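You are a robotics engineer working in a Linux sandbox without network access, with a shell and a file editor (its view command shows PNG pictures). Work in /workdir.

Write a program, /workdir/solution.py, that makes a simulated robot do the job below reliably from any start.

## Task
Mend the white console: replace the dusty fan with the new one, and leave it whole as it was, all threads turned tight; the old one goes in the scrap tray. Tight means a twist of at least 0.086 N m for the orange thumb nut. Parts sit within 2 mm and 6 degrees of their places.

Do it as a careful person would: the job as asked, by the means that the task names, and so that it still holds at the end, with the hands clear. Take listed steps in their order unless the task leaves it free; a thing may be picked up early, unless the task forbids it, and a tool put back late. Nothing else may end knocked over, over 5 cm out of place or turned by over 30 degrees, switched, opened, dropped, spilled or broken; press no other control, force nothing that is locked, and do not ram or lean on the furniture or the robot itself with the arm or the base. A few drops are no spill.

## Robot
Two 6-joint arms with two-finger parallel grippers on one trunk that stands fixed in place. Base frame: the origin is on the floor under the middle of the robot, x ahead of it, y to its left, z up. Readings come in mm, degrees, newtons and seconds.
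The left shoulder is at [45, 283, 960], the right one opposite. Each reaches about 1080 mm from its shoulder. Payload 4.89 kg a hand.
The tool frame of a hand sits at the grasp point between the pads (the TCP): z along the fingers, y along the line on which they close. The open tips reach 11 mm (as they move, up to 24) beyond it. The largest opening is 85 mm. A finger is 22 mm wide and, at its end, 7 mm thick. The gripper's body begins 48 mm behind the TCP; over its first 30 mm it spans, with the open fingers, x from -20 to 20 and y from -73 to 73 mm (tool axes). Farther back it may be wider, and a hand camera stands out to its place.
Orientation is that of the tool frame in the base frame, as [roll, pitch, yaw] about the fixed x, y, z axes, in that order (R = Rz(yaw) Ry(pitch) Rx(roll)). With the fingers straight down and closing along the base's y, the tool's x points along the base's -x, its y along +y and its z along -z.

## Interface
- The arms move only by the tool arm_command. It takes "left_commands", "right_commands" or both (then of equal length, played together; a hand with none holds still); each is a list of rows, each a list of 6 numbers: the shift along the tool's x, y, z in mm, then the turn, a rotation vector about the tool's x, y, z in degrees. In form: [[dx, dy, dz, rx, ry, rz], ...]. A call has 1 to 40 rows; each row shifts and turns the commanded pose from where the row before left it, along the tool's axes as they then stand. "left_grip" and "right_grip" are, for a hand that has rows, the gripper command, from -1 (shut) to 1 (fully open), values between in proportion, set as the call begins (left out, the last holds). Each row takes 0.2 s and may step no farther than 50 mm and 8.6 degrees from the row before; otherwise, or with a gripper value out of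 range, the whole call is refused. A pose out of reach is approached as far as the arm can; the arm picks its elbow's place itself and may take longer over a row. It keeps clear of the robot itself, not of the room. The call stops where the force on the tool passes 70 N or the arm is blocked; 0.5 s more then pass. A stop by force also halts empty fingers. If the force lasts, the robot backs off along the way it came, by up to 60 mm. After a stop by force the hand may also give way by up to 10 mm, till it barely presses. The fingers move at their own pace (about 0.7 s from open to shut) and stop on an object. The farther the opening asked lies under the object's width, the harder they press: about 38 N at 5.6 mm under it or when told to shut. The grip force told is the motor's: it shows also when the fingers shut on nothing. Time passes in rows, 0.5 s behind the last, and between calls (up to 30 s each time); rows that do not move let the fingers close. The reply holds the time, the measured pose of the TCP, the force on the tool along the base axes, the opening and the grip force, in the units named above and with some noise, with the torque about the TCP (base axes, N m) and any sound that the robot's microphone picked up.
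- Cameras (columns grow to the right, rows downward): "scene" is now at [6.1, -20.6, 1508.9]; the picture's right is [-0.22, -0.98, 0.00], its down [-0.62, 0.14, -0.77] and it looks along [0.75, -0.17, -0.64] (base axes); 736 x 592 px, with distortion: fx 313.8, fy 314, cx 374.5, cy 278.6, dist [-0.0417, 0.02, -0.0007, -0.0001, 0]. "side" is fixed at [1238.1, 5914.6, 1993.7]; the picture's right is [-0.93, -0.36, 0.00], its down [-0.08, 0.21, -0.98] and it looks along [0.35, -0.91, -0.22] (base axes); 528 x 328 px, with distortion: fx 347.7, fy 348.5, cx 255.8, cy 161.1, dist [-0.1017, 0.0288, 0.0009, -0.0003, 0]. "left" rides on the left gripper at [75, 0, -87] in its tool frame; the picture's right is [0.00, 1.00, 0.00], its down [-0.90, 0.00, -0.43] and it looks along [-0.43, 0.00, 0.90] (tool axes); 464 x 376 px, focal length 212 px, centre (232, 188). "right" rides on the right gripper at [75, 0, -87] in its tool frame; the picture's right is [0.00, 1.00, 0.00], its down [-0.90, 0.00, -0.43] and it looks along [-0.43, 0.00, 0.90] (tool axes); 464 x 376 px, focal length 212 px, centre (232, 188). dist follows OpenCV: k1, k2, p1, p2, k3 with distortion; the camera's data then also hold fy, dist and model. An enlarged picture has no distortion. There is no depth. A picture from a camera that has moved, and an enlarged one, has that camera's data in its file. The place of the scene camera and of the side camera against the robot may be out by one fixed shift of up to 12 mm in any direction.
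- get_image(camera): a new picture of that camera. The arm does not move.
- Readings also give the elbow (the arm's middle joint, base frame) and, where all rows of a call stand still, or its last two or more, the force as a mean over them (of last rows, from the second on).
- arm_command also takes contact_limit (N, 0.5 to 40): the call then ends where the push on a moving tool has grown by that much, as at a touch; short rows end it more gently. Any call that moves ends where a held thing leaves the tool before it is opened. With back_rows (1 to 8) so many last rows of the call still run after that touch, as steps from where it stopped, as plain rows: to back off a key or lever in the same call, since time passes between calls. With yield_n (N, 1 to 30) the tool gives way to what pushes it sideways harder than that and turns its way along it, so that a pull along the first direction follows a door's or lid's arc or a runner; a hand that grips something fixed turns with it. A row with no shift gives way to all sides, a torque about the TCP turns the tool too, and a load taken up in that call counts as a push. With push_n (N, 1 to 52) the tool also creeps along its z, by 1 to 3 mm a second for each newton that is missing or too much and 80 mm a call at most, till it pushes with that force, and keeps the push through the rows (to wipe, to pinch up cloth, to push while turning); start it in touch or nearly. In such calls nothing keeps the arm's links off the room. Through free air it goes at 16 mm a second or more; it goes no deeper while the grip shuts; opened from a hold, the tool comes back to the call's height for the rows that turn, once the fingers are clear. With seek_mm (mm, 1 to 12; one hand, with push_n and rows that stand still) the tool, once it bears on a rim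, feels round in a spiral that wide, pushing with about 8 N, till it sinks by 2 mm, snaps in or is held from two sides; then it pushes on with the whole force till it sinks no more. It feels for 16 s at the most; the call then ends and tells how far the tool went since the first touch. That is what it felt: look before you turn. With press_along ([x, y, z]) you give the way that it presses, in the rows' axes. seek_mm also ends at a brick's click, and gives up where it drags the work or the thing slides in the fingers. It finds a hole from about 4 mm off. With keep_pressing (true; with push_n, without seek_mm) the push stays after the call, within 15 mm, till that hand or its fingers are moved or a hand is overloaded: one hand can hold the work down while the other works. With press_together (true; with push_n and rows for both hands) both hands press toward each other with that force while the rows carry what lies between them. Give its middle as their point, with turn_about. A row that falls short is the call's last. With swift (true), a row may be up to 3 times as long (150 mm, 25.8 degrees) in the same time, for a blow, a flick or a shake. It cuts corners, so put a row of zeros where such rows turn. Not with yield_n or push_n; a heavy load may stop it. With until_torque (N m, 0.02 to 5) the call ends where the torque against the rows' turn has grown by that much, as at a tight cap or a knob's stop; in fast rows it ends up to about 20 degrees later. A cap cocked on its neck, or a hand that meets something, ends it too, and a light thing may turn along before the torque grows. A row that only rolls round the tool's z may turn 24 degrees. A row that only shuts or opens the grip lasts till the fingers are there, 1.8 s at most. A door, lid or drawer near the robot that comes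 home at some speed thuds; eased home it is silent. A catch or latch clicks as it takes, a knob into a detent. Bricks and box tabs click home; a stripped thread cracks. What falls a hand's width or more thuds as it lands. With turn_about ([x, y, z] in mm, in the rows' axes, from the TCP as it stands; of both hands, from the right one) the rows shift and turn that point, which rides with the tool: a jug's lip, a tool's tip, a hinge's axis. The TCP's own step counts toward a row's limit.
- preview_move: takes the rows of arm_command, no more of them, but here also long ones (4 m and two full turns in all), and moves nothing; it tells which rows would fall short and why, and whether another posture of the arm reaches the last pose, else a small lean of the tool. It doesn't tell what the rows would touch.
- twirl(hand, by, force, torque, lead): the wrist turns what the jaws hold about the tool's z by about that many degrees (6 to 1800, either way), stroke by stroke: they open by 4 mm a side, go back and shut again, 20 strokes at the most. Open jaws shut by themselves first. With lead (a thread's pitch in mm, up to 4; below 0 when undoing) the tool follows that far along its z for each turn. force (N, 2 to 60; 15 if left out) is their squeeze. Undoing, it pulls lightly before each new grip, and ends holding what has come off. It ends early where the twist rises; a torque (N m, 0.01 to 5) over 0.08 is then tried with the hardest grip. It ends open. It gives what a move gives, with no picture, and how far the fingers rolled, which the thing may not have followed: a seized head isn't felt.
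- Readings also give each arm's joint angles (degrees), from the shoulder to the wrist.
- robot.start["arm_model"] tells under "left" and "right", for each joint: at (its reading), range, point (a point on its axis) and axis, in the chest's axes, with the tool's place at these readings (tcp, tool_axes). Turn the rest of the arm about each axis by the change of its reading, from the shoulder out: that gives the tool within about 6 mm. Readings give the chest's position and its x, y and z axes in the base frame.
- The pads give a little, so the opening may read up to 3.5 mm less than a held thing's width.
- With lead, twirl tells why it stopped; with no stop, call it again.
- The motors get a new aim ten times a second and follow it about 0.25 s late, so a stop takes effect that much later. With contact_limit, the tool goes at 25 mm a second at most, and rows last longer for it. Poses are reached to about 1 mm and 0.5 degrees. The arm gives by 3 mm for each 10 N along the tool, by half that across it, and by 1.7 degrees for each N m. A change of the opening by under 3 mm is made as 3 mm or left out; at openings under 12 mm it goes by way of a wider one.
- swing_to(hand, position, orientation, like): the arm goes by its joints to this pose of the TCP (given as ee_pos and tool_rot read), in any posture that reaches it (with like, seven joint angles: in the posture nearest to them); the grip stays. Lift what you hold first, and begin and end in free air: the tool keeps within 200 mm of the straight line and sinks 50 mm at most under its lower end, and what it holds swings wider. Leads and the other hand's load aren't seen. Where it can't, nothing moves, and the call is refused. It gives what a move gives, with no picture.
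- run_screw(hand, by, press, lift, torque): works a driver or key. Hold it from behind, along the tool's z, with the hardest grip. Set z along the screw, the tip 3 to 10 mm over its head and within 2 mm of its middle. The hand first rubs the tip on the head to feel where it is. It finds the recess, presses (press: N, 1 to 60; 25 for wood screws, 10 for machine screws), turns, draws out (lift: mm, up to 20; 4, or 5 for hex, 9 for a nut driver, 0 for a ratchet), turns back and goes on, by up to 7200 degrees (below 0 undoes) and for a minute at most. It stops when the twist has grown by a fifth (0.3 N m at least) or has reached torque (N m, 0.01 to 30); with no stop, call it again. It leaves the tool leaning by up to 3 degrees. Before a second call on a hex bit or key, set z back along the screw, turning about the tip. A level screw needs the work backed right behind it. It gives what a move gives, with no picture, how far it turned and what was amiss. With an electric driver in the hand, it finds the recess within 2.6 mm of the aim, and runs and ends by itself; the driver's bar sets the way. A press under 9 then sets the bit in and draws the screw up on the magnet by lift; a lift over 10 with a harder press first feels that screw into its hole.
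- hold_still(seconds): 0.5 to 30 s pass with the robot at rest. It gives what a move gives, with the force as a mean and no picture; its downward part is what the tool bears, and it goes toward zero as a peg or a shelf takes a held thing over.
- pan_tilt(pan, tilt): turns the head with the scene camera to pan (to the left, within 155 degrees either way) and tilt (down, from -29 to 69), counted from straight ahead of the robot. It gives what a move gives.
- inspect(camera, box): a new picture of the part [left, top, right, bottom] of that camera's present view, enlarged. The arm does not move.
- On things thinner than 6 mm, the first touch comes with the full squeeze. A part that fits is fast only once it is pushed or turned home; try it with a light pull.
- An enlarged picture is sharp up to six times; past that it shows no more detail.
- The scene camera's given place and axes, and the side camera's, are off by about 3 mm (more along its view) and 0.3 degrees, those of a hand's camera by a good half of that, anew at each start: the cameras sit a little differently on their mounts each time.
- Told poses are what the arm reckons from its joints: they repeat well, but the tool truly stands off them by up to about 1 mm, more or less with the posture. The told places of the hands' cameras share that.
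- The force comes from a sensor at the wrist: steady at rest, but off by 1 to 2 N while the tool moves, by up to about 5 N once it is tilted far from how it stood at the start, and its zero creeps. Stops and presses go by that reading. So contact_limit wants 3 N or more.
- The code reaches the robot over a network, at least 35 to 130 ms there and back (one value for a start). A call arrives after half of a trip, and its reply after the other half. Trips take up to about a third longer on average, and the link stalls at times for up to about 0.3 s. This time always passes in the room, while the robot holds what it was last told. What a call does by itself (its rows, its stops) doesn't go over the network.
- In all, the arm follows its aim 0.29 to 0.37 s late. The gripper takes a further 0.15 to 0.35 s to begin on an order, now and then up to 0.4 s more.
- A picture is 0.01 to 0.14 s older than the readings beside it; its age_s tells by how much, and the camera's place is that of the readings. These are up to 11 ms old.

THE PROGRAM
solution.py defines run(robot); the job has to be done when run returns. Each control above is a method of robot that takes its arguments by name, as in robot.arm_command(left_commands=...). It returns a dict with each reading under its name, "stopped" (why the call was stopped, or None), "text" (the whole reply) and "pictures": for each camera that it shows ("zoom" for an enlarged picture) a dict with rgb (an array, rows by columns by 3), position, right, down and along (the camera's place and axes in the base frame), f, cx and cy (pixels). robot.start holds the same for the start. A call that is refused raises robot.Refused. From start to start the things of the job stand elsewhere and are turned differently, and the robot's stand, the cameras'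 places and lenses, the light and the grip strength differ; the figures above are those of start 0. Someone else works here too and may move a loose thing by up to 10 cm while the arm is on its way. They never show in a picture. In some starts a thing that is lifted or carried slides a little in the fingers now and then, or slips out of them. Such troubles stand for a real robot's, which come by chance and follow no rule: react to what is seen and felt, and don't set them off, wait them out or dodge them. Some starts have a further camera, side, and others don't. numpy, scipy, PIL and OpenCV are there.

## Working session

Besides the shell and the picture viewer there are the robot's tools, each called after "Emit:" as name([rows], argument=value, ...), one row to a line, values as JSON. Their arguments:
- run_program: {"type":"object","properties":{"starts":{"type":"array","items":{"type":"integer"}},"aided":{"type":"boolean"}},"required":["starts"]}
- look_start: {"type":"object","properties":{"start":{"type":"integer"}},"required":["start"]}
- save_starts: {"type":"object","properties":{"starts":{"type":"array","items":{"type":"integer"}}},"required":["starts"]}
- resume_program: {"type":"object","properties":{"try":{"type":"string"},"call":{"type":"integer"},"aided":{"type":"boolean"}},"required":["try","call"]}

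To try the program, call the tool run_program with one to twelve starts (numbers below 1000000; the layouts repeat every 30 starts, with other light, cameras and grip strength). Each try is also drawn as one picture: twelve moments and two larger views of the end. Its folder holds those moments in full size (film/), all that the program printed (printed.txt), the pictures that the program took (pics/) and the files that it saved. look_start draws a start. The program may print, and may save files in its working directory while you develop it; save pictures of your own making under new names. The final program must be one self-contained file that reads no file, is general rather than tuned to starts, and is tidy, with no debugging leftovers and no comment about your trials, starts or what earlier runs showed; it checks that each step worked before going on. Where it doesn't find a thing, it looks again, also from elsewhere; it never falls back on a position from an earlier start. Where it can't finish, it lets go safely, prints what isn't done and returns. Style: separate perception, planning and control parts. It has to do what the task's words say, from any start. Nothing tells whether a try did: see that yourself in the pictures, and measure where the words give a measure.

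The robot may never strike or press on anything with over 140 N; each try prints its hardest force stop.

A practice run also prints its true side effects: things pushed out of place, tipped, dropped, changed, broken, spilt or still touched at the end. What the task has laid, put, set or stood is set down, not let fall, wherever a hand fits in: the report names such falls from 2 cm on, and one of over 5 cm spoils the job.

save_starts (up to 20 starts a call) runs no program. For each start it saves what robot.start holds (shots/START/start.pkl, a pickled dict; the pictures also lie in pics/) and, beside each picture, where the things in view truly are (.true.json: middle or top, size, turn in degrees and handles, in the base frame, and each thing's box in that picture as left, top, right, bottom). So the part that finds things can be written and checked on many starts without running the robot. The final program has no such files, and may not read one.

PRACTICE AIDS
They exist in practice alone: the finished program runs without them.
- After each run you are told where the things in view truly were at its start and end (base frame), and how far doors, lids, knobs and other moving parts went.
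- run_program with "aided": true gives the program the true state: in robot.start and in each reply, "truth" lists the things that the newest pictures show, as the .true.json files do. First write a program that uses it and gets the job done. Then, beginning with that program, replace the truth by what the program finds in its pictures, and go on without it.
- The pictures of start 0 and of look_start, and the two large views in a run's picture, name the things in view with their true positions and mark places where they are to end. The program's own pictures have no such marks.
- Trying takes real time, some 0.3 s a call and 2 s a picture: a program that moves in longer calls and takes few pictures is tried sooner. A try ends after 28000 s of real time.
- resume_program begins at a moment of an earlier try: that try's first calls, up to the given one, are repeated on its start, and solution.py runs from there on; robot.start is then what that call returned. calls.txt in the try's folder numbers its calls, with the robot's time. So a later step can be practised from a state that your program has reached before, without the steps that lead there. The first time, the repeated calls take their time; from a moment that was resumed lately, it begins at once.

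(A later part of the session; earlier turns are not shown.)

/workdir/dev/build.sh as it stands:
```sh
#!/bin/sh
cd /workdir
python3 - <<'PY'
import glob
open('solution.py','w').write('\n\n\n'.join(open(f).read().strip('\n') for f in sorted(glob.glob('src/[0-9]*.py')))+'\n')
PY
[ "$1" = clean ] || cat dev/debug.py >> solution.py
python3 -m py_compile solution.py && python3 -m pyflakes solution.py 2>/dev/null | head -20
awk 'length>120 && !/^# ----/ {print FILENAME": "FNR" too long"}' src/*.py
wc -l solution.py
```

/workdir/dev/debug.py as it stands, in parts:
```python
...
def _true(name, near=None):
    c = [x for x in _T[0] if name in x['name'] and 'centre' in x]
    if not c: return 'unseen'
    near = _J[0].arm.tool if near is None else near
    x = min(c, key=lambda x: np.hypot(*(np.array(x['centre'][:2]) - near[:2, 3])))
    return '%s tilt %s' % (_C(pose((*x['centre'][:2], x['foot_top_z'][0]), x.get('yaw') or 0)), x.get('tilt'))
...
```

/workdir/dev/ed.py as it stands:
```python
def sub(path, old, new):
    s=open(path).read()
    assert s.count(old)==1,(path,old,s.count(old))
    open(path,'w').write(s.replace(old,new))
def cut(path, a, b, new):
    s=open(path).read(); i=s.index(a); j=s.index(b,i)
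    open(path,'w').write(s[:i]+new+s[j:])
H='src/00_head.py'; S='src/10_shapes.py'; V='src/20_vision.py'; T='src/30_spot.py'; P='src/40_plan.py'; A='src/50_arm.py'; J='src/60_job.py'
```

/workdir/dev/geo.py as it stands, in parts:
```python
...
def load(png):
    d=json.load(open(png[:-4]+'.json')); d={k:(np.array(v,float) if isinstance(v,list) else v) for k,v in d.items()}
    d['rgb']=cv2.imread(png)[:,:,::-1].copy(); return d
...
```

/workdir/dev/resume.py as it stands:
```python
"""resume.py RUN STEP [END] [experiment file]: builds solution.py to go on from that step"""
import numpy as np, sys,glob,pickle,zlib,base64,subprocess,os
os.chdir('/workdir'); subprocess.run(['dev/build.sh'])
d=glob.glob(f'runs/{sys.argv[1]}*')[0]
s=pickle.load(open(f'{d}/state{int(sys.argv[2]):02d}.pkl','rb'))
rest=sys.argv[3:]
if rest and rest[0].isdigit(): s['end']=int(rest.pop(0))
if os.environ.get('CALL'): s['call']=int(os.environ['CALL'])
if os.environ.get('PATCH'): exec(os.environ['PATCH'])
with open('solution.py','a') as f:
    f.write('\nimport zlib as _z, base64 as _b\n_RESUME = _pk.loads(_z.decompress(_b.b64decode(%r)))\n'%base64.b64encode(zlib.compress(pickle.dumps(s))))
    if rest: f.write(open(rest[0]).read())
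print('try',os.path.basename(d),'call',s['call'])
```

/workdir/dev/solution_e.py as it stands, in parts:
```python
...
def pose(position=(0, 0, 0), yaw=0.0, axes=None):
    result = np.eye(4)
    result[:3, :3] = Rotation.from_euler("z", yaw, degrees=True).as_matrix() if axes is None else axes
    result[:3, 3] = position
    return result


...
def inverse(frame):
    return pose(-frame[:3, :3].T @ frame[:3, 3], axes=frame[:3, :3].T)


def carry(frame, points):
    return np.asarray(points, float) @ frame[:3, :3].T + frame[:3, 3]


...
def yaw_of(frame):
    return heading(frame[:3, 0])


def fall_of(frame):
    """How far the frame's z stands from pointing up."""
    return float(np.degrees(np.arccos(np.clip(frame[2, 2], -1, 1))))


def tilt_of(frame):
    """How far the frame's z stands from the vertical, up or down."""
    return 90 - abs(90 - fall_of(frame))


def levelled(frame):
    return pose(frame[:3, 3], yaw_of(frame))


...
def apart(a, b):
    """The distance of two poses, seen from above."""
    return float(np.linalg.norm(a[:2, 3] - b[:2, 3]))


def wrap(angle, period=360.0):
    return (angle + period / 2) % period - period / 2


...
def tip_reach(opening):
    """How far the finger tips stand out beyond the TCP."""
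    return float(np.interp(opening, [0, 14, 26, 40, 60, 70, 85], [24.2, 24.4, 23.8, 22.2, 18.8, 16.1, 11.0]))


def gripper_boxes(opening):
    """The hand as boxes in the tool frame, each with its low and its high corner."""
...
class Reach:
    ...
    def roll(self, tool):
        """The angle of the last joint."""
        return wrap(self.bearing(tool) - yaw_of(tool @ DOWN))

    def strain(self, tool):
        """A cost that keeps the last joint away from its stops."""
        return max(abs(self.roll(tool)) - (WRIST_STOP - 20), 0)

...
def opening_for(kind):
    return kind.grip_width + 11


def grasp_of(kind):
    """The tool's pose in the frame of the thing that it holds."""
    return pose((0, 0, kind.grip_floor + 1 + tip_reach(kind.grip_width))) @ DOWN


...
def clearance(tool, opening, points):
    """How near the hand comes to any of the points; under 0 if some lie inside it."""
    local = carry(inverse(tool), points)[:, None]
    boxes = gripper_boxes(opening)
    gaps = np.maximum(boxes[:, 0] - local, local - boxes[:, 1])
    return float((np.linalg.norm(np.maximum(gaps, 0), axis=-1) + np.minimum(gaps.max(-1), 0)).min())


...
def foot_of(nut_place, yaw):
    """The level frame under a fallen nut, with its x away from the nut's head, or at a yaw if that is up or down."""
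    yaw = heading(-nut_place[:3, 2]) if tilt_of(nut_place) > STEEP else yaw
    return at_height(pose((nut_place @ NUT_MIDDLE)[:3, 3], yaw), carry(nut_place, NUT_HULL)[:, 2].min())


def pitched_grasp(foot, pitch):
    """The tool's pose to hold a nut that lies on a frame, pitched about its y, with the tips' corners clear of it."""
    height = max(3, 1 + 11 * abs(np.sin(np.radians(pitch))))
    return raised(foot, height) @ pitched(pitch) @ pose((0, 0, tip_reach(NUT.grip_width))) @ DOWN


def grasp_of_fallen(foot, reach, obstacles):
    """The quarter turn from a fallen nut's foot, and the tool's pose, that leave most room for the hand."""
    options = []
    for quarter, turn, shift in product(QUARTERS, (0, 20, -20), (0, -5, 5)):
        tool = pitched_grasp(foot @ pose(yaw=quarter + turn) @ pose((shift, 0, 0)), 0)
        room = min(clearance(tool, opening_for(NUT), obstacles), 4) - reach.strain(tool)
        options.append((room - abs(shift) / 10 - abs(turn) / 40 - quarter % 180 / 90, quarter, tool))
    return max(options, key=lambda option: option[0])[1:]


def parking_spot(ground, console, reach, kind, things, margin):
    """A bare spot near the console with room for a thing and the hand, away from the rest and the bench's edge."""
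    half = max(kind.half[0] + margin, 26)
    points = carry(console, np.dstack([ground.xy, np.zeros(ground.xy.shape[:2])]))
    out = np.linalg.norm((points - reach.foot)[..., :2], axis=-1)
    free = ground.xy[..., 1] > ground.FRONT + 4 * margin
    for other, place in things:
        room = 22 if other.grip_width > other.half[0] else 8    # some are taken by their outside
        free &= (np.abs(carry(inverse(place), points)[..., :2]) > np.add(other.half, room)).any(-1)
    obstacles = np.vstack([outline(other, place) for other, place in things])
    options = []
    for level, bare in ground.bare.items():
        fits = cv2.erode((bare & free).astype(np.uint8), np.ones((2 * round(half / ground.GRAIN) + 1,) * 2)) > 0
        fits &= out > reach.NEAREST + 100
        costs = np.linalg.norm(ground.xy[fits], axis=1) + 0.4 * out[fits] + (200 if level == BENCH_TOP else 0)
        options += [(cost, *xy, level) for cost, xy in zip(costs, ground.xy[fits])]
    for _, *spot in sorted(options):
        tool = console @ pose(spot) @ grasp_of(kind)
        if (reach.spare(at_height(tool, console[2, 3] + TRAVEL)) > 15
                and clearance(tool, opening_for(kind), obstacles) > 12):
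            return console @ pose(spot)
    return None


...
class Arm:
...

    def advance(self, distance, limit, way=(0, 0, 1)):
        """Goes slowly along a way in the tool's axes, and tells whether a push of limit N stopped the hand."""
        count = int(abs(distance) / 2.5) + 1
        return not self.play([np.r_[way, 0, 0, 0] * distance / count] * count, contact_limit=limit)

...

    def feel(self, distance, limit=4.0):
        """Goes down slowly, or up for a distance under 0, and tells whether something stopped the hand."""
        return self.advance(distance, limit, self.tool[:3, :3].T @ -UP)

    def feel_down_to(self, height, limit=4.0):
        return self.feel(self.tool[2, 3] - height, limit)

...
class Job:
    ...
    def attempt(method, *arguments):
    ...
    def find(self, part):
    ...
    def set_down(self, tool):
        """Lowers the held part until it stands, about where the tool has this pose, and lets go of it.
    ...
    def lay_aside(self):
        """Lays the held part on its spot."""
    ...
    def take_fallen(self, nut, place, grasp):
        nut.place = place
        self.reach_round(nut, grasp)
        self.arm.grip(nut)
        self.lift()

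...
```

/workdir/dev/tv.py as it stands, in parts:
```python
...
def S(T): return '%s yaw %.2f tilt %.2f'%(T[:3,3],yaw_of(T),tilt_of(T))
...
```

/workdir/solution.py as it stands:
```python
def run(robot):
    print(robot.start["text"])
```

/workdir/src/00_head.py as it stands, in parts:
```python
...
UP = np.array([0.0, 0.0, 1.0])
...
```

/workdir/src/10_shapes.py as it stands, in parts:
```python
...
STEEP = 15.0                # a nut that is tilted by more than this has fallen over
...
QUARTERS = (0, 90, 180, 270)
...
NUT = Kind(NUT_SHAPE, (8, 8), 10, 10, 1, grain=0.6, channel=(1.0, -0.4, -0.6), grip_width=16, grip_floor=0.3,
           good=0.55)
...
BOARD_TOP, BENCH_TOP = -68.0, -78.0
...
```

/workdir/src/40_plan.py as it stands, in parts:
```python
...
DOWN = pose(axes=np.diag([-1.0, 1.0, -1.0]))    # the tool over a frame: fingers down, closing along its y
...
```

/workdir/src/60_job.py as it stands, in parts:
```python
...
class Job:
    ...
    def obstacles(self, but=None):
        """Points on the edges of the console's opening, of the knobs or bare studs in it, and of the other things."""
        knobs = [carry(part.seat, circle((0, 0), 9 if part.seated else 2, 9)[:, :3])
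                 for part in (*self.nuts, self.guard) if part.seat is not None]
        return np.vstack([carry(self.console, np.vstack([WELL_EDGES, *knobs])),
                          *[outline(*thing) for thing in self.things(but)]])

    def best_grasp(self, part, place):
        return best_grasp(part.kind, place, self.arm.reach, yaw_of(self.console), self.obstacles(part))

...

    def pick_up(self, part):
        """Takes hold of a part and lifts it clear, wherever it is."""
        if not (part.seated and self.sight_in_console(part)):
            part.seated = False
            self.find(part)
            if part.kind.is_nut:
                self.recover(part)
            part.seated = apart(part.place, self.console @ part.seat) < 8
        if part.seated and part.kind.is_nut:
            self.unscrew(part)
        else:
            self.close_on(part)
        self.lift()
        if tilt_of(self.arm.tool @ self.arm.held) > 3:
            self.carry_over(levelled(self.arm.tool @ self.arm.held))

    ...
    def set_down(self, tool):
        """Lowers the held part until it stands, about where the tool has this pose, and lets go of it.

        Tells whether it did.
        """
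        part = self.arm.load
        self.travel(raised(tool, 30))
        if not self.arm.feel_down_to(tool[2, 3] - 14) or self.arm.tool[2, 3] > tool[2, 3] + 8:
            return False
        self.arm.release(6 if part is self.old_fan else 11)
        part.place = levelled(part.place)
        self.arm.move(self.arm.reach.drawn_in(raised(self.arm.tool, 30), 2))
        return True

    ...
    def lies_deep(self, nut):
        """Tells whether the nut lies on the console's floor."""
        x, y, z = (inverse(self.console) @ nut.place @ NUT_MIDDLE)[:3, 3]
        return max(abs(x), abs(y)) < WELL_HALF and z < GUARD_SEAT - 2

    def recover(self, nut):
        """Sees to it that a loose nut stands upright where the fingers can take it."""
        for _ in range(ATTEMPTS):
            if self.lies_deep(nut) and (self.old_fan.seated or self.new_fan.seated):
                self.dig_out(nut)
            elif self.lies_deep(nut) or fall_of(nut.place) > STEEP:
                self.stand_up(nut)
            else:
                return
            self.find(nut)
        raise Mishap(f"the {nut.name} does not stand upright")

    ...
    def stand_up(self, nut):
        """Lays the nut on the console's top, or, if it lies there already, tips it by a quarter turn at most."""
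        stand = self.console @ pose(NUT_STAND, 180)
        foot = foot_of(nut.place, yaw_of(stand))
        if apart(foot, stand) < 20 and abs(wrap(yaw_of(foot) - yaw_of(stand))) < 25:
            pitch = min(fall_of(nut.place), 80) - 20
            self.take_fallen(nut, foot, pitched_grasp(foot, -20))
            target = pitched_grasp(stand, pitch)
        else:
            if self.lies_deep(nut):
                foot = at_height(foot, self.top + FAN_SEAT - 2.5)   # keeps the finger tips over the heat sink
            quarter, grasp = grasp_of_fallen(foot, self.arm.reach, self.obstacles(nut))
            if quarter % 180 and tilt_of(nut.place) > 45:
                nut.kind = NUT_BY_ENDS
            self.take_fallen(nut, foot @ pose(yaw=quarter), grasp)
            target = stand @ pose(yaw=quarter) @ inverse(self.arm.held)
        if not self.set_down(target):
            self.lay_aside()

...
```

View /workdir/dev/t.png

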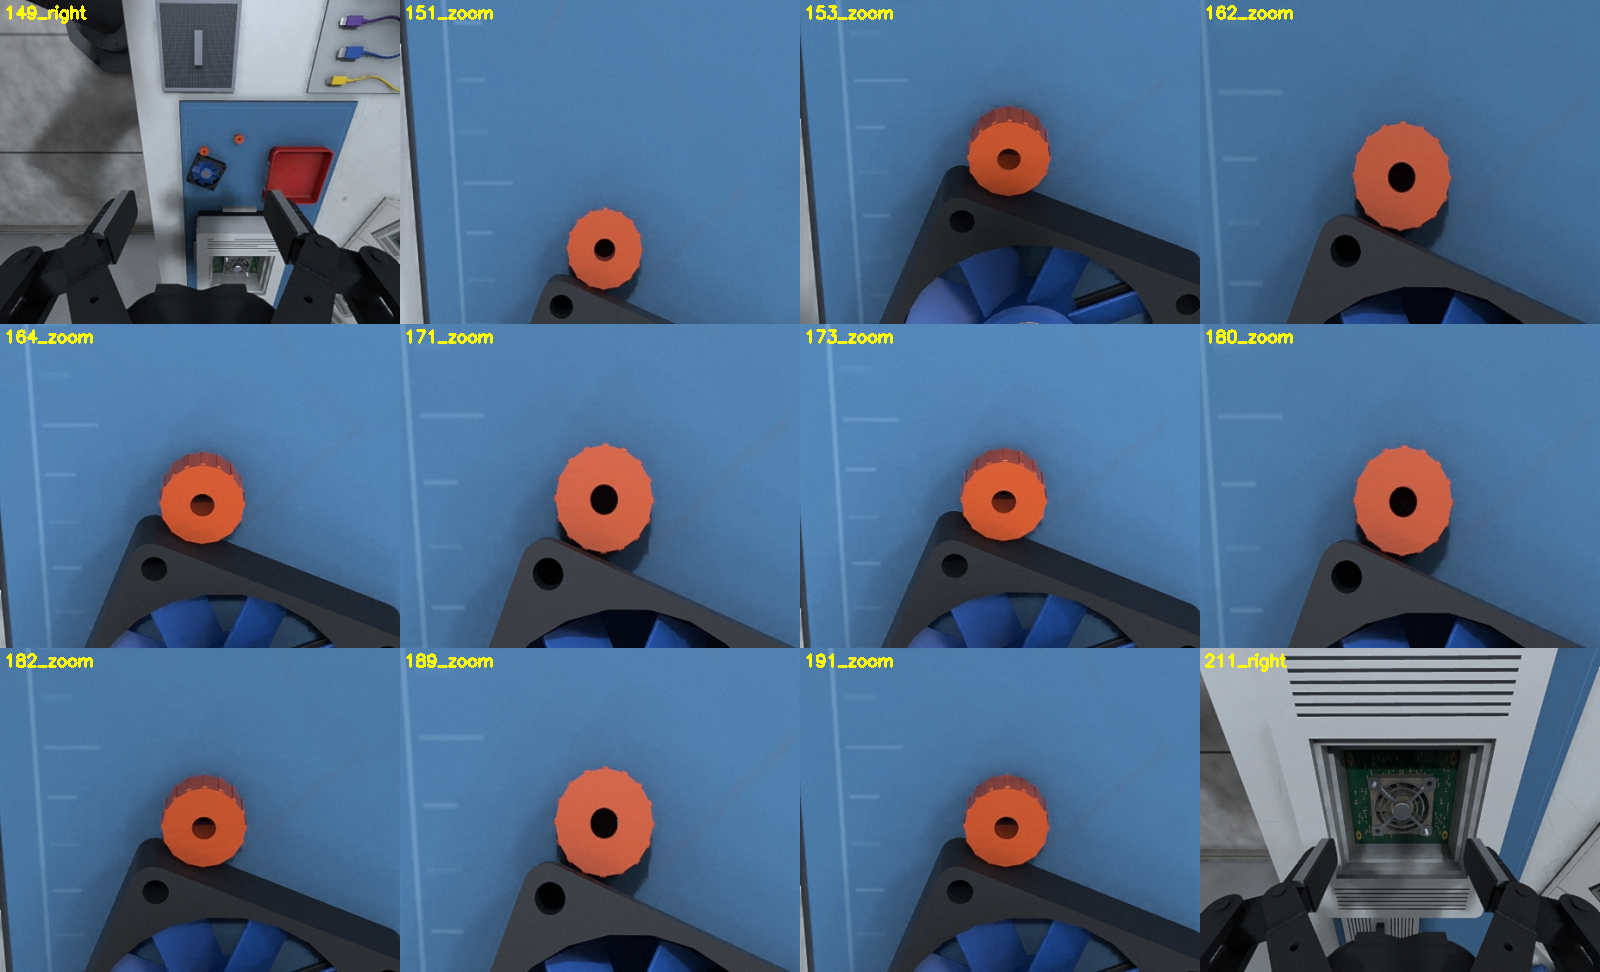

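```bash
cd /workdir && python3 - <<'E'
exec(open('dev/ed.py').read())
sub(P,'''    """How near the hand comes to any of the points; under 0 if some lie inside it."""
    local = carry(inverse(tool), points)[:, None]
    boxes = gripper_boxes(opening)
''','''    """How near the hand comes to any of the points; under 0 if some lie inside it or between its fingers."""
    local = carry(inverse(tool), points)[:, None]
    between = [(-11.5, -opening / 2 - 8, -75), (11.5, opening / 2 + 8, tip_reach(opening))]
    boxes = np.concatenate([gripper_boxes(opening), [between]])
''')
cut(P,'def grasp_of_fallen','def parking_spot','''def grasp_of_fallen(foot, swing, reach, obstacles):
    """The quarter turn from a fallen nut's foot, and the tool's pose, that leave most room for the hand.

    The fingers may stand off that quarter turn by up to swing, and take the nut with their edges or at a slant.
    """
    options = []
    for quarter, turn, shift, pitch in product(QUARTERS, range(-swing, swing + 1, 5), (0, -5, 5, -7, 7), (0, -20, 20)):
        tool = pitched_grasp(foot @ pose(yaw=quarter + turn) @ pose((shift, 0, 0)), pitch)
        room = min(clearance(tool, opening_for(NUT), obstacles), 4) - reach.strain(tool)
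        cost = shift ** 2 / 50 + abs(turn) / 2 / swing + abs(pitch) / 10 + quarter % 180 / 90
        options.append((room - cost, quarter, tool))
    return max(options, key=lambda option: option[0])[1:]


''')
sub(J,'''                 for part in (*self.nuts, self.guard) if part.seat is not None]''',
'''                 for part in (*self.nuts, self.guard) if part.seat is not None and not (part is but and part.seated)]''')
sub(J,'''    def recover(self, nut):''','''    def is_hemmed_in(self, nut):
        """Tells whether a nut that is off its stud stands too near something for the usual hold."""
        tool = self.best_grasp(nut, nut.place) @ grasp_of(NUT)
        return not self.is_at_seat(nut) and clearance(tool, opening_for(NUT), self.obstacles(nut)) < 1

    def recover(self, nut):''')
sub(J,'''            elif self.lies_deep(nut) or fall_of(nut.place) > STEEP:''','''            elif self.lies_deep(nut) or fall_of(nut.place) > STEEP or self.is_hemmed_in(nut):''')
sub(J,'''            part.seated = apart(part.place, self.console @ part.seat) < 8
''','''            part.seated = self.is_at_seat(part)
''')
sub(J,'''    def pick_up(self, part):''','''    def is_at_seat(self, part):
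        return apart(part.place, self.console @ part.seat) < 8

    def pick_up(self, part):''')
sub(J,'''            quarter, grasp = grasp_of_fallen(foot, self.arm.reach, self.obstacles(nut))
            if quarter % 180 and tilt_of(nut.place) > 45:
''','''            on_its_side = tilt_of(nut.place) > 45
            quarter, grasp = grasp_of_fallen(foot, 20 if on_its_side else 45, self.arm.reach, self.obstacles(nut))
            if quarter % 180 and on_its_side:
''')
sub(A,'''    def advance(self, distance, limit, way=(0, 0, 1)):''','''    def advance(self, distance, limit, way=(0, 0, 1), step=2.5):''')
sub(A,'''        count = int(abs(distance) / 2.5) + 1''','''        count = int(abs(distance) / step) + 1''')
sub(A,'''    def feel(self, distance, limit=4.0):''','''    def feel(self, distance, limit=4.0, step=2.5):''')
sub(A,'''        return self.advance(distance, limit, self.tool[:3, :3].T @ -UP)''','''        return self.advance(distance, limit, self.tool[:3, :3].T @ -UP, step)''')
sub(J,'''        if not self.arm.feel_down_to(tool[2, 3] - 14) or self.arm.tool[2, 3] > tool[2, 3] + 8:''','''        if not self.arm.feel(30 + 14, step=1.2) or self.arm.tool[2, 3] > tool[2, 3] + 8:''')
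E
dev/build.sh; grep -n "def lift" -A 16 src/60_job.py; ls dev/ex; cat dev/ex/$(ls -t dev/ex | sed -n 2p)
```

```text
1989 solution.py
282:    def lift(self):
283-        """Draws the held part gently out of what it sits in, and then up to the height for travel."""
284-        part = self.arm.load
285-        if self.arm.feel(-part.rim - 0.4 * part.push, limit=1.6 * part.push):
286-            self.arm.release()
287-            raise Mishap(f"the {part.name} is stuck")
288-        part.seated = False
289-        height = max(self.top + TRAVEL, self.arm.tool[2, 3] + 10)
290-        self.arm.move(self.arm.reach.drawn_in(at_height(self.arm.tool, height), 4))
291-
292-    def reach_round(self, part, grasp):
293-        """Brings the open fingers down on both sides of a part."""
294-        above = grasp @ approach_of(part.kind)
295-        height = max(self.top + TRAVEL + tilt_of(above) / 2, above[2, 3] + 8)
296-        self.travel(self.arm.reach.drawn_in(at_height(above, height), 4), opening_for(part.kind))
297-        if self.arm.creep_to(above):
298-            self.arm.settle(above, 0.45 if part.kind.is_nut else 1.0)
drop.py
drop_base.py
flip.py
flip_base.py
misread.py
nutdrop.py
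nutflip.py
nutflip_base.py
nutgap.py
nutgrip.py
nutseek.py
nutside.py
ramp.py
reach.py
seekall.py
def _flipped(place): return place @ NUT_MIDDLE @ pitched(180) @ inverse(NUT_MIDDLE)
def _say(tag, job, nut):
    m = inverse(job.console) @ nut.place @ NUT_MIDDLE
    print(tag, 'call', _calls[0], 'view', _n[0], 'seen', m[:3, 3], 'fall %.0f' % fall_of(nut.place), '| true', _true('thumb nut', nut.place))
def _topple(job, nut, times):
    job.find(nut); _say('start', job, nut)
    job.stand_up(nut); job.find(nut); _say('on stand', job, nut)
    for _ in range(times):
        nut.place = _flipped(nut.place); job.stand_up(nut); job.find(nut); _say('tipped', job, nut)
def _EXPERIMENT(job):
    nut = job.nuts[0]
    _topple(job, nut, 2)
    job.recover(nut); _say('recovered', job, nut)
    job.attempt(job.put_in, nut)
```

```bash
cd /workdir && python3 - <<'E'
exec(open('dev/ed.py').read())
sub(J,'''        if not self.arm.feel(30 + 14, step=1.2) or self.arm.tool[2, 3] > tool[2, 3] + 8:''','''        touched = self.arm.feel(44, step=1.2)
        if not touched or self.arm.tool[2, 3] > tool[2, 3] + 8:''')
E
cat > dev/ex/hemmed.py <<'E'

def _stage(job, nut, wall, pitch, tag):
    job.find(nut)
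    spot = wall @ pose((9.0, 0, 0))
    flip = min((0, 180), key=lambda f: abs(job.arm.reach.roll(spot @ pose(yaw=f) @ DOWN)))
    s = -1 if flip else 1
    foot = levelled(nut.place); foot = pose(foot[:3, 3], yaw_of(job.console))
    job.take_fallen(nut, foot, pitched_grasp(foot @ pose((7 * s, 0, 0)), pitch * s))
    ok = job.set_down(spot @ pose(yaw=flip) @ inverse(job.arm.held))
    print(tag, 'staged', ok, 'call', _calls[0], 'meant', _C(spot), 'true', _true('thumb nut', spot))
    if not ok:
        job.lay_aside(); return
    nut.dropped = True
    L('=== staged', tag)
    job.attempt(job.take_out, nut)
    print(tag, 'done', 'call', _calls[0], _true('thumb nut', nut.place))
def _EXPERIMENT(job):
    nut = job.nuts[1]
    rough = job.new_fan.place
    job.find(job.new_fan); fan = levelled(job.new_fan.place); job.new_fan.place = rough
    print('fan rough', _C(rough), 'exact', _C(fan))
    sides = [fan @ pose(yaw=q) @ pose((30, 0, 0)) for q in QUARTERS]
    sides = sorted(sides, key=lambda w: (inverse(job.console) @ w)[0, 3])
    cases = [('fan corner', sides[0] @ pose((0, 18, 0)), 0),
             ('console end', job.console @ pose((-125.5, 55, BOARD_TOP), 180), 20),
             ('tray', levelled(job.tray.place) @ pose((-30, -53.5, 0), -90) if abs(wrap(yaw_of(job.tray.place) - yaw_of(job.console))) < 90 else levelled(job.tray.place) @ pose((30, 53.5, 0), 90), 0)]
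    for tag, wall, pitch in cases:
        try: _stage(job, nut, wall, pitch, tag)
        except (Mishap, Unfinished) as e:
            print(tag, 'FAILED', e)
            if job.arm.load: job.lay_aside()
E
grep "^STEP 6" runs/061_start113/log.txt; grep -A1 "^survey" runs/061_start113/log.txt | head; grep "hatch', " runs/061_start113/log.txt; python3 dev/resume.py 061_start113 6 dev/ex/hemmed.py
```

```text
STEP 6 call 123
survey  t28 #14
  #15 t30  n6 {'t_grip': 1.0} [-129.95   -0.25  160.36] y-0.07 t0.29 j67 F [0.1, -0.2, 0.0] Tz 0.0 w 84.7 0.1 
    [('hatch', '[256. -36. -68.] y-0.00 t0.00'), ('dust filter', '[-424.  -88.  -78.] y-0.00 t0.00'), ('guard', '[-396.   20.  -78.] y-0.00 t0.00'), ('first nut', '[-288.  -20.  -68.] y-0.00 t0.00'), ('second nut', '[-312.  -84.  -68.] y-0.00 t0.00')] [-214.21   93.14  -65.47] y0.12 t0.25 [-219.57  -72.6   -67.3 ] y-23.03 t1.69
1990 solution.py
try 061_start113 call 123
```

Emit:
resume_program(try="061_start113", call=123, aided=true)

```text
start 113: the program ran to its end; ended at 539 s after 153 calls; force stops 0; side effects: none; picture: runs/067_start113/film.png
truly, at the start (base frame, mm): new fan middle [574.0, -6.0, 757.0], turned 112.0 degrees; fan hatch middle [781.0, -110.0, 821.0], turned -45.0 degrees; scrap top [697.0, 110.0, 754.0], turned -45.0 degrees; yellow small plug middle [604.0, 252.0, 749.0], turned 135.0 degrees; blue flat plug middle [583.0, 285.0, 749.0], turned 135.0 degrees; purple small plug middle [549.0, 304.0, 749.0], turned 135.0 degrees; scrap tray middle [697.0, 110.0, 762.0], turned -45.0 degrees; red flat plug middle [528.0, 337.0, 749.0], turned 135.0 degrees; green small plug middle [494.0, 357.0, 749.0], turned 135.0 degrees; white console middle [781.0, -110.0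, 784.0], turned -45.0 degrees; yellow lead middle [704.0, 352.0, 747.0]; purple lead middle [648.0, 404.0, 747.0]; blue lead middle [684.0, 386.0, 747.0]; lead mat middle [653.0, 408.0, 742.0], turned -45.0 degrees; red lead middle [629.0, 438.0, 747.0]; console work board middle [803.0, -88.0, 749.0], turned -45.0 degrees
truly, at the end (base frame, mm): new fan middle [574.0, -6.0, 757.0], turned 112.0 degrees; fan guard middle [781.0, -110.0, 796.0], turned -45.0 degrees; dust filter middle [420.0, 128.0, 747.0], turned -45.0 degrees; orange thumb nut middle [564.0, 79.0, 755.0], turned -67.0 degrees; orange thumb nut middle [725.0, 23.0, 755.0], turned 112.0 degrees; fan hatch middle [938.0, -315.0, 759.0], turned -45.0 degrees; dusty fan middle [781.0, -110.0, 783.0], turned -45.0 degrees; scrap top [695.0, 112.0, 754.0], turned -46.0 degrees; scrap tray middle [695.0, 112.0, 762.0], turned -46.0 degrees; white console middle [781.0, -110.0, 784.0], turned -45.0 degrees; console work board middle [803.0, -88.0, 749.0], turned -45.0 degrees; yellow small plug middle [604.0, 252.0, 749.0], turned 135.0 degrees; blue flat plug middle [583.0, 285.0, 749.0], turned 135.0 degrees; console leaflet middle [1083.0, 86.0, 873.0], turned -60.0 degrees; purple small plug middle [549.0, 304.0, 749.0], turned 135.0 degrees; yellow lead middle [704.0, 352.0, 747.0]
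fan rough [-219.77  -72.33  -67.2 ] y-23.05 t1.68 exact [-220.12  -72.67  -67.25] y-23.11 t0.14
fan corner staged True call 146 meant [-263.06  -73.92  -67.14] y156.89 t0.14 true [-262.55  -73.99  -67.21] y132.91 t0.14 tilt 0
fan corner done call 184 [-312.06  -82.4   -67.09] y158.91 t0.14 tilt 0
console end staged True call 201 meant [-134.5   55.   -68. ] y180.00 t0.00 true [-133.66   54.51  -67.52] y156.91 t0.14 tilt 0
Setback: something is in the way of the fingers at the second nut.
Setback: something is in the way of the fingers at the second nut.
Setback: something is in the way of the fingers at the second nut.
Setback: something is in the way of the fingers at the second nut.
Setback: something is in the way of the fingers at the second nut.
Setback: something is in the way of the fingers at the second nut.
Setback: something is in the way of the fingers at the second nut.
console end FAILED something is in the way of the fingers at the second nut
tray FAILED something is in the way of the fingers at the second nut
The new fan is in, the console is closed, and the dusty fan lies in the scrap tray.
time 538.5 calls 276 views 28
```

```bash
cd /workdir && awk '/=== staged console end/{p=1} p' runs/067_start113/log.txt | grep -v "    fit" | cut -c1-190 | head -60
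```

```text
=== staged console end
take_out second nut t410 #201
take second nut t410 #201
find second nut t410 #201
  #202 t411  n3 {} [-149.13   54.87   50.72] y-0.09 t20.06 j75 F [0.3, -0.3, -0.7] Tz 0.04 w 27.0 0.0 
  #203 t413  n5 {'t_grip': 1.0} [-133.72   55.39  159.98] y0.01 t0.10 j69 F [0.6, -0.4, -0.5] Tz 0.05 w 85.1 0.1 
  #204 view 12
examine second nut t413 #204
  #205 t415  n5 {'t_grip': 1.0} [-66.69  54.6   50.32] y0.01 t0.10 j64 F [0.0, -0.3, -0.4] Tz 0.03 w 85.1 0.0 
  #206 view 13 zoom
  #207 t416  n4 {'t_grip': 1.0} [-141.92   54.43   50.9 ] y0.01 t0.25 j70 F [0.4, -0.1, -0.2] Tz 0.03 w 85.1 0.1 
  #208 view 14 zoom
    NUT upright 0.92 [-133.68   54.52  -61.42] axis [ 0. -0.  1.] other 0.00
    NUT toppled 0.61 [-133.37   54.19  -56.41] axis [ 0.16  0.83 -0.54] other 0.61
recover second nut t416 #208
stand_up second nut t416 #208
  #209 t422  n8 {} [-141.99   54.36   50.71] y-179.89 t0.14 j-111 F [0.1, -0.4, -0.2] Tz 0.02 w 85.1 0.0 
  #210 t423  n5 {'t_grip': -0.36} [-141.26   54.93   60.3 ] y-179.99 t19.76 j-106 F [0.4, -0.1, -0.8] Tz 0.04 w 27.4 0.0 
  #211 t426  n22 {'_limit': 6} [-141.93   54.08   19.5 ] y-179.99 t19.76 j-106 F [-0.5, 0.2, 0.3] Tz 0.06 w 27.4 0.1 stopped in row 13 touch
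!! stand_up Mishap something is in the way of the fingers at the second nut
!! recover Mishap something is in the way of the fingers at the second nut
!! take Mishap something is in the way of the fingers at the second nut
!! take_out Mishap something is in the way of the fingers at the second nut
take_out second nut t426 #211
take second nut t426 #211
find second nut t426 #211
examine second nut t426 #211
  #212 t427  n2 {} [-141.43   54.5    50.4 ] y-179.99 t19.76 j-106 F [0.0, 0.0, -1.0] Tz 0.05 w 27.4 0.1 
  #213 t429  n6 {} [-141.99   54.36   49.91] y45.29 t19.83 j31 F [-0.1, 0.2, -0.9] Tz 0.07 w 27.4 0.1 
  #214 t431  n5 {'t_grip': 1.0} [-80.4  108.01  49.96] y45.31 t0.22 j22 F [0.6, -0.3, 0.0] Tz 0.03 w 85.1 0.1 
  #215 view 15 zoom
  #216 t433  n4 {'t_grip': 1.0} [-133.44   54.42   50.88] y44.81 t0.10 j24 F [0.5, -0.5, -0.5] Tz 0.03 w 85.1 0.1 
  #217 view 16 zoom
    NUT upright 0.95 [-133.56   54.47  -61.43] axis [ 0. -0.  1.] other 0.00
    NUT toppled 0.61 [-133.18   54.09  -61.2 ] axis [ 0.38  0.7  -0.61] other 0.61
recover second nut t433 #217
stand_up second nut t433 #217
  #218 t437  n6 {} [-133.44   54.56   50.88] y-179.79 t0.24 j-111 F [0.0, -0.4, -0.1] Tz 0.03 w 85.1 0.0 
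  #219 t439  n5 {'t_grip': -0.36} [-141.54   54.5    60.9 ] y-179.89 t19.76 j-106 F [-0.3, -0.6, -0.7] Tz 0.08 w 27.0 0.1 
  #220 t442  n22 {'_limit': 6} [-141.08   54.93   19.8 ] y179.71 t20.16 j-105 F [-0.4, -0.1, 0.0] Tz 0.08 w 27.0 0.0 stopped in row 13 touch
!! stand_up Mishap something is in the way of the fingers at the second nut
!! recover Mishap something is in the way of the fingers at the second nut
!! take Mishap something is in the way of the fingers at the second nut
!! take_out Mishap something is in the way of the fingers at the second nut
take_out second nut t442 #220
take second nut t442 #220
find second nut t442 #220
examine second nut t442 #220
  #221 t443  n2 {} [-140.37   54.57   50.  ] y179.81 t19.86 j-105 F [0.1, -0.6, -0.5] Tz 0.07 w 27.0 0.1 
  #222 t445  n6 {} [-140.37   54.29   50.1 ] y46.09 t20.11 j30 F [0.1, -0.7, -0.8] Tz 0.07 w 27.0 0.0 
  #223 t447  n5 {'t_grip': 1.0} [-79.76 107.09  50.56] y44.81 t0.32 j22 F [-0.2, -0.6, -0.7] Tz 0.03 w 85.1 0.0 
  #224 view 17 zoom
  #225 t448  n4 {'t_grip': 1.0} [-133.15   55.13   49.98] y45.21 t0.32 j24 F [0.6, -0.4, -0.3] Tz 0.03 w 85.1 0.0 
  #226 view 18 zoom
    NUT upright 0.95 [-133.67   54.77  -61.59] axis [ 0. -0.  1.] other 0.00
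    NUT toppled 0.60 [-133.15   54.73  -62.36] axis [-0.72  0.13 -0.69] other 0.60
recover second nut t448 #226
stand_up second nut t448 #226
  #227 t452  n6 {} [-133.15   55.27   49.88] y-179.79 t0.45 j-111 F [0.8, -0.4, -0.3] Tz 0.03 w 85.1 0.1 
  #228 t454  n5 {'t_grip': -0.36} [-141.61   54.86   61.3 ] y179.71 t19.76 j-105 F [0.4, -0.4, -1.1] Tz 0.07 w 27.0 0.1 
```

```bash
cd /workdir && diff -r dev/src_bak_e src; ls runs/067_start113 | head -60 | tr '\n' ' '
```

```text
diff -r dev/src_bak_e/40_plan.py src/40_plan.py
113c113
<     """How near the hand comes to any of the points; under 0 if some lie inside it."""
---
>     """How near the hand comes to any of the points; under 0 if some lie inside it or between its fingers."""
115c115,116
<     boxes = gripper_boxes(opening)
---
>     between = [(-11.5, -opening / 2 - 8, -75), (11.5, opening / 2 + 8, tip_reach(opening))]
>     boxes = np.concatenate([gripper_boxes(opening), [between]])
145,146c146,150
< def grasp_of_fallen(foot, reach, obstacles):
<     """The quarter turn from a fallen nut's foot, and the tool's pose, that leave most room for the hand."""
---
> def grasp_of_fallen(foot, swing, reach, obstacles):
>     """The quarter turn from a fallen nut's foot, and the tool's pose, that leave most room for the hand.
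> 
>     The fingers may stand off that quarter turn by up to swing, and take the nut with their edges or at a slant.
>     """
148,149c152,153
<     for quarter, turn, shift in product(QUARTERS, (0, 20, -20), (0, -5, 5)):
<         tool = pitched_grasp(foot @ pose(yaw=quarter + turn) @ pose((shift, 0, 0)), 0)
---
>     for quarter, turn, shift, pitch in product(QUARTERS, range(-swing, swing + 1, 5), (0, -5, 5, -7, 7), (0, -20, 20)):
>         tool = pitched_grasp(foot @ pose(yaw=quarter + turn) @ pose((shift, 0, 0)), pitch)
151c155,156
<         options.append((room - abs(shift) / 10 - abs(turn) / 40 - quarter % 180 / 90, quarter, tool))
---
>         cost = shift ** 2 / 50 + abs(turn) / 2 / swing + abs(pitch) / 10 + quarter % 180 / 90
>         options.append((room - cost, quarter, tool))
diff -r dev/src_bak_e/50_arm.py src/50_arm.py
100c100
<     def advance(self, distance, limit, way=(0, 0, 1)):
---
>     def advance(self, distance, limit, way=(0, 0, 1), step=2.5):
102c102
<         count = int(abs(distance) / 2.5) + 1
---
>         count = int(abs(distance) / step) + 1
109c109
<     def feel(self, distance, limit=4.0):
---
>     def feel(self, distance, limit=4.0, step=2.5):
111c111
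<         return self.advance(distance, limit, self.tool[:3, :3].T @ -UP)
---
>         return self.advance(distance, limit, self.tool[:3, :3].T @ -UP, step)
diff -r dev/src_bak_e/60_job.py src/60_job.py
82c82
<                  for part in (*self.nuts, self.guard) if part.seat is not None]
---
>                  for part in (*self.nuts, self.guard) if part.seat is not None and not (part is but and part.seated)]
262a263,265
>     def is_at_seat(self, part):
>         return apart(part.place, self.console @ part.seat) < 8
> 
270c273
<             part.seated = apart(part.place, self.console @ part.seat) < 8
---
>             part.seated = self.is_at_seat(part)
326c329,330
<         if not self.arm.feel_down_to(tool[2, 3] - 14) or self.arm.tool[2, 3] > tool[2, 3] + 8:
---
>         touched = self.arm.feel(44, step=1.2)
>         if not touched or self.arm.tool[2, 3] > tool[2, 3] + 8:
420a425,429
>     def is_hemmed_in(self, nut):
>         """Tells whether a nut that is off its stud stands too near something for the usual hold."""
>         tool = self.best_grasp(nut, nut.place) @ grasp_of(NUT)
>         return not self.is_at_seat(nut) and clearance(tool, opening_for(NUT), self.obstacles(nut)) < 1
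> 
426c435
<             elif self.lies_deep(nut) or fall_of(nut.place) > STEEP:
---
>             elif self.lies_deep(nut) or fall_of(nut.place) > STEEP or self.is_hemmed_in(nut):
453,454c462,464
<             quarter, grasp = grasp_of_fallen(foot, self.arm.reach, self.obstacles(nut))
<             if quarter % 180 and tilt_of(nut.place) > 45:
---
>             on_its_side = tilt_of(nut.place) > 45
>             quarter, grasp = grasp_of_fallen(foot, 20 if on_its_side else 45, self.arm.reach, self.obstacles(nut))
>             if quarter % 180 and on_its_side:
calls.txt film film.png fits.pkl log.txt pics printed.txt solution.py v001.pkl v002.pkl v003.pkl v004.pkl v005.pkl v006.pkl v007.pkl v008.pkl v009.pkl v010.pkl v011.pkl v012.pkl v013.pkl v014.pkl v015.pkl v016.pkl v017.pkl v018.pkl v019.pkl v020.pkl v021.pkl v022.pkl v023.pkl v024.pkl v025.pkl v026.pkl v027.pkl v028.pkl 
```

```bash
cd /workdir && python3 - <<'E'
exec(open('dev/ed.py').read())
sub(P,'''    options = []
    for quarter, turn, shift, pitch in''','''    edges = obstacles[np.linalg.norm(obstacles - foot[:3, 3], axis=1) < 150]
    obstacles = np.vstack([edges, np.minimum(edges, (np.inf, np.inf, foot[2, 3] + 9))])     # and the walls under them
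    options = []
    for quarter, turn, shift, pitch in''')
sub(P,'''    return float((np.linalg.norm(np.maximum(gaps, 0), axis=-1) + np.minimum(gaps.max(-1), 0)).min())''',
'''    return float((np.linalg.norm(np.maximum(gaps, 0), axis=-1) + np.minimum(gaps.max(-1), 0)).min(initial=np.inf))''')
s=open('dev/ex/hemmed.py').read()
s=s.replace("""    cases = [('fan corner', sides[0] @ pose((0, 18, 0)), 0),
             ('console end'""","""    cases = [('console end'""")
s=s.replace("""    for tag, wall, pitch in cases:""","""    cases += [('fan side', sides[1], 0)]
    for tag, wall, pitch in cases:""")
s=s.replace("""            if job.arm.load: job.lay_aside()""","""            return""")
open('dev/ex/hemmed.py','w').write(s)
E
cat > dev/t19.py <<'E'
exec(open('dev/tv.py').read())
s=pickle.load(open('runs/061_start113/state06.pkl','rb'))
class R: pass
r=R(); r.start=s['start']; job=Job(r); job.console=s['console']
for p,d in zip(job.parts,s['parts']): p.__dict__.update(d)
nut=job.nuts[1]
C=lambda T:S(inverse(job.console)@T)
fan=levelled(job.new_fan.place)
for tag,place in [('free',nut.place),('end',job.console@pose((-133.6,54.5,-67.5))),('side',job.console@pose((20,98.5,-68))),
    ('tray',job.console@pose((-244,93-53-8.3,-68))),('fan',fan@pose((38.3,0,0))),('top',job.console@pose((-95,0,0))),('top edge',job.console@pose((-118,40,0))),
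    ('on guard',job.console@pose((0,20,-25))),('own stud',job.console@nut.seat)]:
    nut.place=place; t=time.time()
    h=job.is_hemmed_in(nut); foot=foot_of(place,yaw_of(job.console)+180)
    q,g=grasp_of_fallen(foot,45,job.arm.reach,job.obstacles(nut))
    print(tag,h,q,C(g@DOWN),'tips',carry(inverse(job.console)@g,(0,0,24.3)),'clear %.1f'%clearance(g,27,job.obstacles(nut)),'%.1fs'%(time.time()-t))
E
python3 dev/t19.py; python3 dev/resume.py 061_start113 6 dev/ex/hemmed.py
```

```text
free False 0 [-311.44  -84.2   -41.29] yaw -180.00 tilt 0.14 tips [-311.5   -84.19  -65.59] clear 29.0 0.4s
end True 0 [-141.86   54.5   -39.89] yaw 180.00 tilt 19.86 tips [-133.6    54.5   -62.75] clear 2.6 0.8s
side True 270 [ 20.05 113.81 -40.41] yaw 90.05 tilt 19.99 tips [ 20.   105.5  -63.25] clear 16.1 0.9s
tray True 270 [-243.95   24.7   -40.71] yaw 90.00 tilt 0.14 tips [-244.01   24.7   -65.01] clear 4.7 0.5s
fan True 0 [-178.12  -90.29  -40.01] yaw 155.00 tilt 0.14 tips [-178.18  -90.28  -64.31] clear 3.1 0.5s
top False 0 [-94.95  -0.    27.29] yaw -180.00 tilt 0.14 tips [-95.01   0.     2.99] clear 18.4 1.3s
top edge False 0 [-117.95   40.     27.29] yaw -180.00 tilt 0.14 tips [-118.01   40.      2.99] clear 3.6 1.3s
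on guard True 90 [-3.96 25.73  2.3 ] yaw -55.00 tilt 0.14 tips [ -4.02  25.73 -22.  ] clear 2.9 1.6s
own stud False 0 [40.37 25.    2.55] yaw -180.00 tilt 20.14 tips [ 32.    25.   -20.27] clear -1.7 1.5s
1992 solution.py
try 061_start113 call 123
```

```bash
cd /workdir && python3 - <<'E'
exec(open('dev/ed.py').read())
sub(P,'''    for quarter, turn, shift, pitch in product(QUARTERS, range(-swing, swing + 1, 5), (0, -5, 5, -7, 7), (0, -20, 20)):''',
'''    for quarter, turn, shift, pitch in product(QUARTERS, range(-swing, swing + 1, 5), (0, -5, 5, -7, 7),
                                               range(-20, 21, 10)):''')
E
python3 dev/t19.py; python3 dev/resume.py 061_start113 6 dev/ex/hemmed.py
```

```text
free False 0 [-311.44  -84.2   -41.29] yaw -180.00 tilt 0.14 tips [-311.5   -84.19  -65.59] clear 29.0 0.7s
end True 0 [-142.77   54.5   -40.56] yaw 180.00 tilt 9.86 tips [-138.61   54.5   -64.5 ] clear 2.2 1.5s
side True 270 [ 20.05 109.72 -41.08] yaw 90.03 tilt 9.99 tips [ 19.99 105.5  -65.01] clear 6.5 1.5s
tray True 270 [-243.95   24.7   -40.71] yaw 90.00 tilt 0.14 tips [-244.01   24.7   -65.01] clear 4.7 1.0s
fan True 0 [-178.12  -90.29  -40.01] yaw 155.00 tilt 0.14 tips [-178.18  -90.28  -64.31] clear 3.1 0.9s
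top False 0 [-94.95  -0.    27.29] yaw -180.00 tilt 0.14 tips [-95.01   0.     2.99] clear 18.4 2.1s
top edge False 0 [-117.95   40.     27.29] yaw -180.00 tilt 0.14 tips [-118.01   40.      2.99] clear 3.6 1.9s
on guard True 90 [-3.96 25.73  2.3 ] yaw -55.00 tilt 0.14 tips [ -4.02  25.73 -22.  ] clear 2.9 2.5s
own stud False 0 [40.37 25.    2.55] yaw -180.00 tilt 20.14 tips [ 32.    25.   -20.27] clear -1.7 2.2s
1993 solution.py
try 061_start113 call 123
```

Emit:
resume_program(try="061_start113", call=123, aided=true)

```text
start 113: the program ran to its end; ended at 581 s after 169 calls; force stops 0; side effects: none; picture: runs/068_start113/film.png
truly, at the start (base frame, mm): new fan middle [574.0, -6.0, 757.0], turned 112.0 degrees; fan hatch middle [781.0, -110.0, 821.0], turned -45.0 degrees; scrap top [697.0, 110.0, 754.0], turned -45.0 degrees; yellow small plug middle [604.0, 252.0, 749.0], turned 135.0 degrees; blue flat plug middle [583.0, 285.0, 749.0], turned 135.0 degrees; purple small plug middle [549.0, 304.0, 749.0], turned 135.0 degrees; scrap tray middle [697.0, 110.0, 762.0], turned -45.0 degrees; red flat plug middle [528.0, 337.0, 749.0], turned 135.0 degrees; green small plug middle [494.0, 357.0, 749.0], turned 135.0 degrees; white console middle [781.0, -110.0, 784.0], turned -45.0 degrees; yellow lead middle [704.0, 352.0, 747.0]; purple lead middle [648.0, 404.0, 747.0]; blue lead middle [684.0, 386.0, 747.0]; lead mat middle [653.0, 408.0, 742.0], turned -45.0 degrees; red lead middle [629.0, 438.0, 747.0]; console work board middle [803.0, -88.0, 749.0], turned -45.0 degrees
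truly, at the end (base frame, mm): new fan middle [574.0, -6.0, 757.0], turned 112.0 degrees; fan guard middle [781.0, -110.0, 796.0], turned -45.0 degrees; dust filter middle [420.0, 128.0, 747.0], turned -45.0 degrees; orange thumb nut middle [564.0, 79.0, 755.0], turned -67.0 degrees; orange thumb nut middle [502.0, 51.0, 755.0], turned 114.0 degrees; fan hatch middle [938.0, -315.0, 759.0], turned -45.0 degrees; dusty fan middle [781.0, -110.0, 783.0], turned -45.0 degrees; scrap top [695.0, 111.0, 754.0], turned -45.0 degrees; scrap tray middle [695.0, 111.0, 762.0], turned -45.0 degrees; yellow small plug middle [604.0, 252.0, 749.0], turned 135.0 degrees; blue flat plug middle [583.0, 285.0, 749.0], turned 135.0 degrees; purple small plug middle [549.0, 304.0, 749.0], turned 135.0 degrees; red flat plug middle [528.0, 337.0, 749.0], turned 135.0 degrees; white console middle [781.0, -110.0, 784.0], turned -45.0 degrees; green small plug middle [494.0, 357.0, 749.0], turned 135.0 degrees; console work board middle [803.0, -88.0, 749.0], turned -45.0 degrees
fan rough [-219.77  -72.33  -67.2 ] y-23.05 t1.68 exact [-220.12  -72.68  -67.26] y-23.13 t0.14
console end staged True call 146 meant [-134.5   55.   -68. ] y180.00 t0.00 true [-133.66   54.51  -67.52] y-25.09 t0.14 tilt 0
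console end done call 184 [-312.06  -83.82  -67.09] y-23.09 t0.14 tilt 0
tray staged True call 202 meant [-244.24   30.86  -65.28] y-89.90 t0.14 true [-244.71   31.34  -67.24] y67.91 t0.14 tilt 0
tray done call 238 [-311.35  -83.11  -67.09] y66.91 t0.14 tilt 0
fan side staged True call 254 meant [-235.43 -108.54  -67.22] y-113.13 t0.14 true [-235.02 -108.68  -67.29] y133.91 t0.14 tilt 0
fan side done call 290 [-311.35  -83.11  -67.09] y158.91 t0.14 tilt 0
The new fan is in, the console is closed, and the dusty fan lies in the scrap tray.
time 581.0 calls 292 views 23
```

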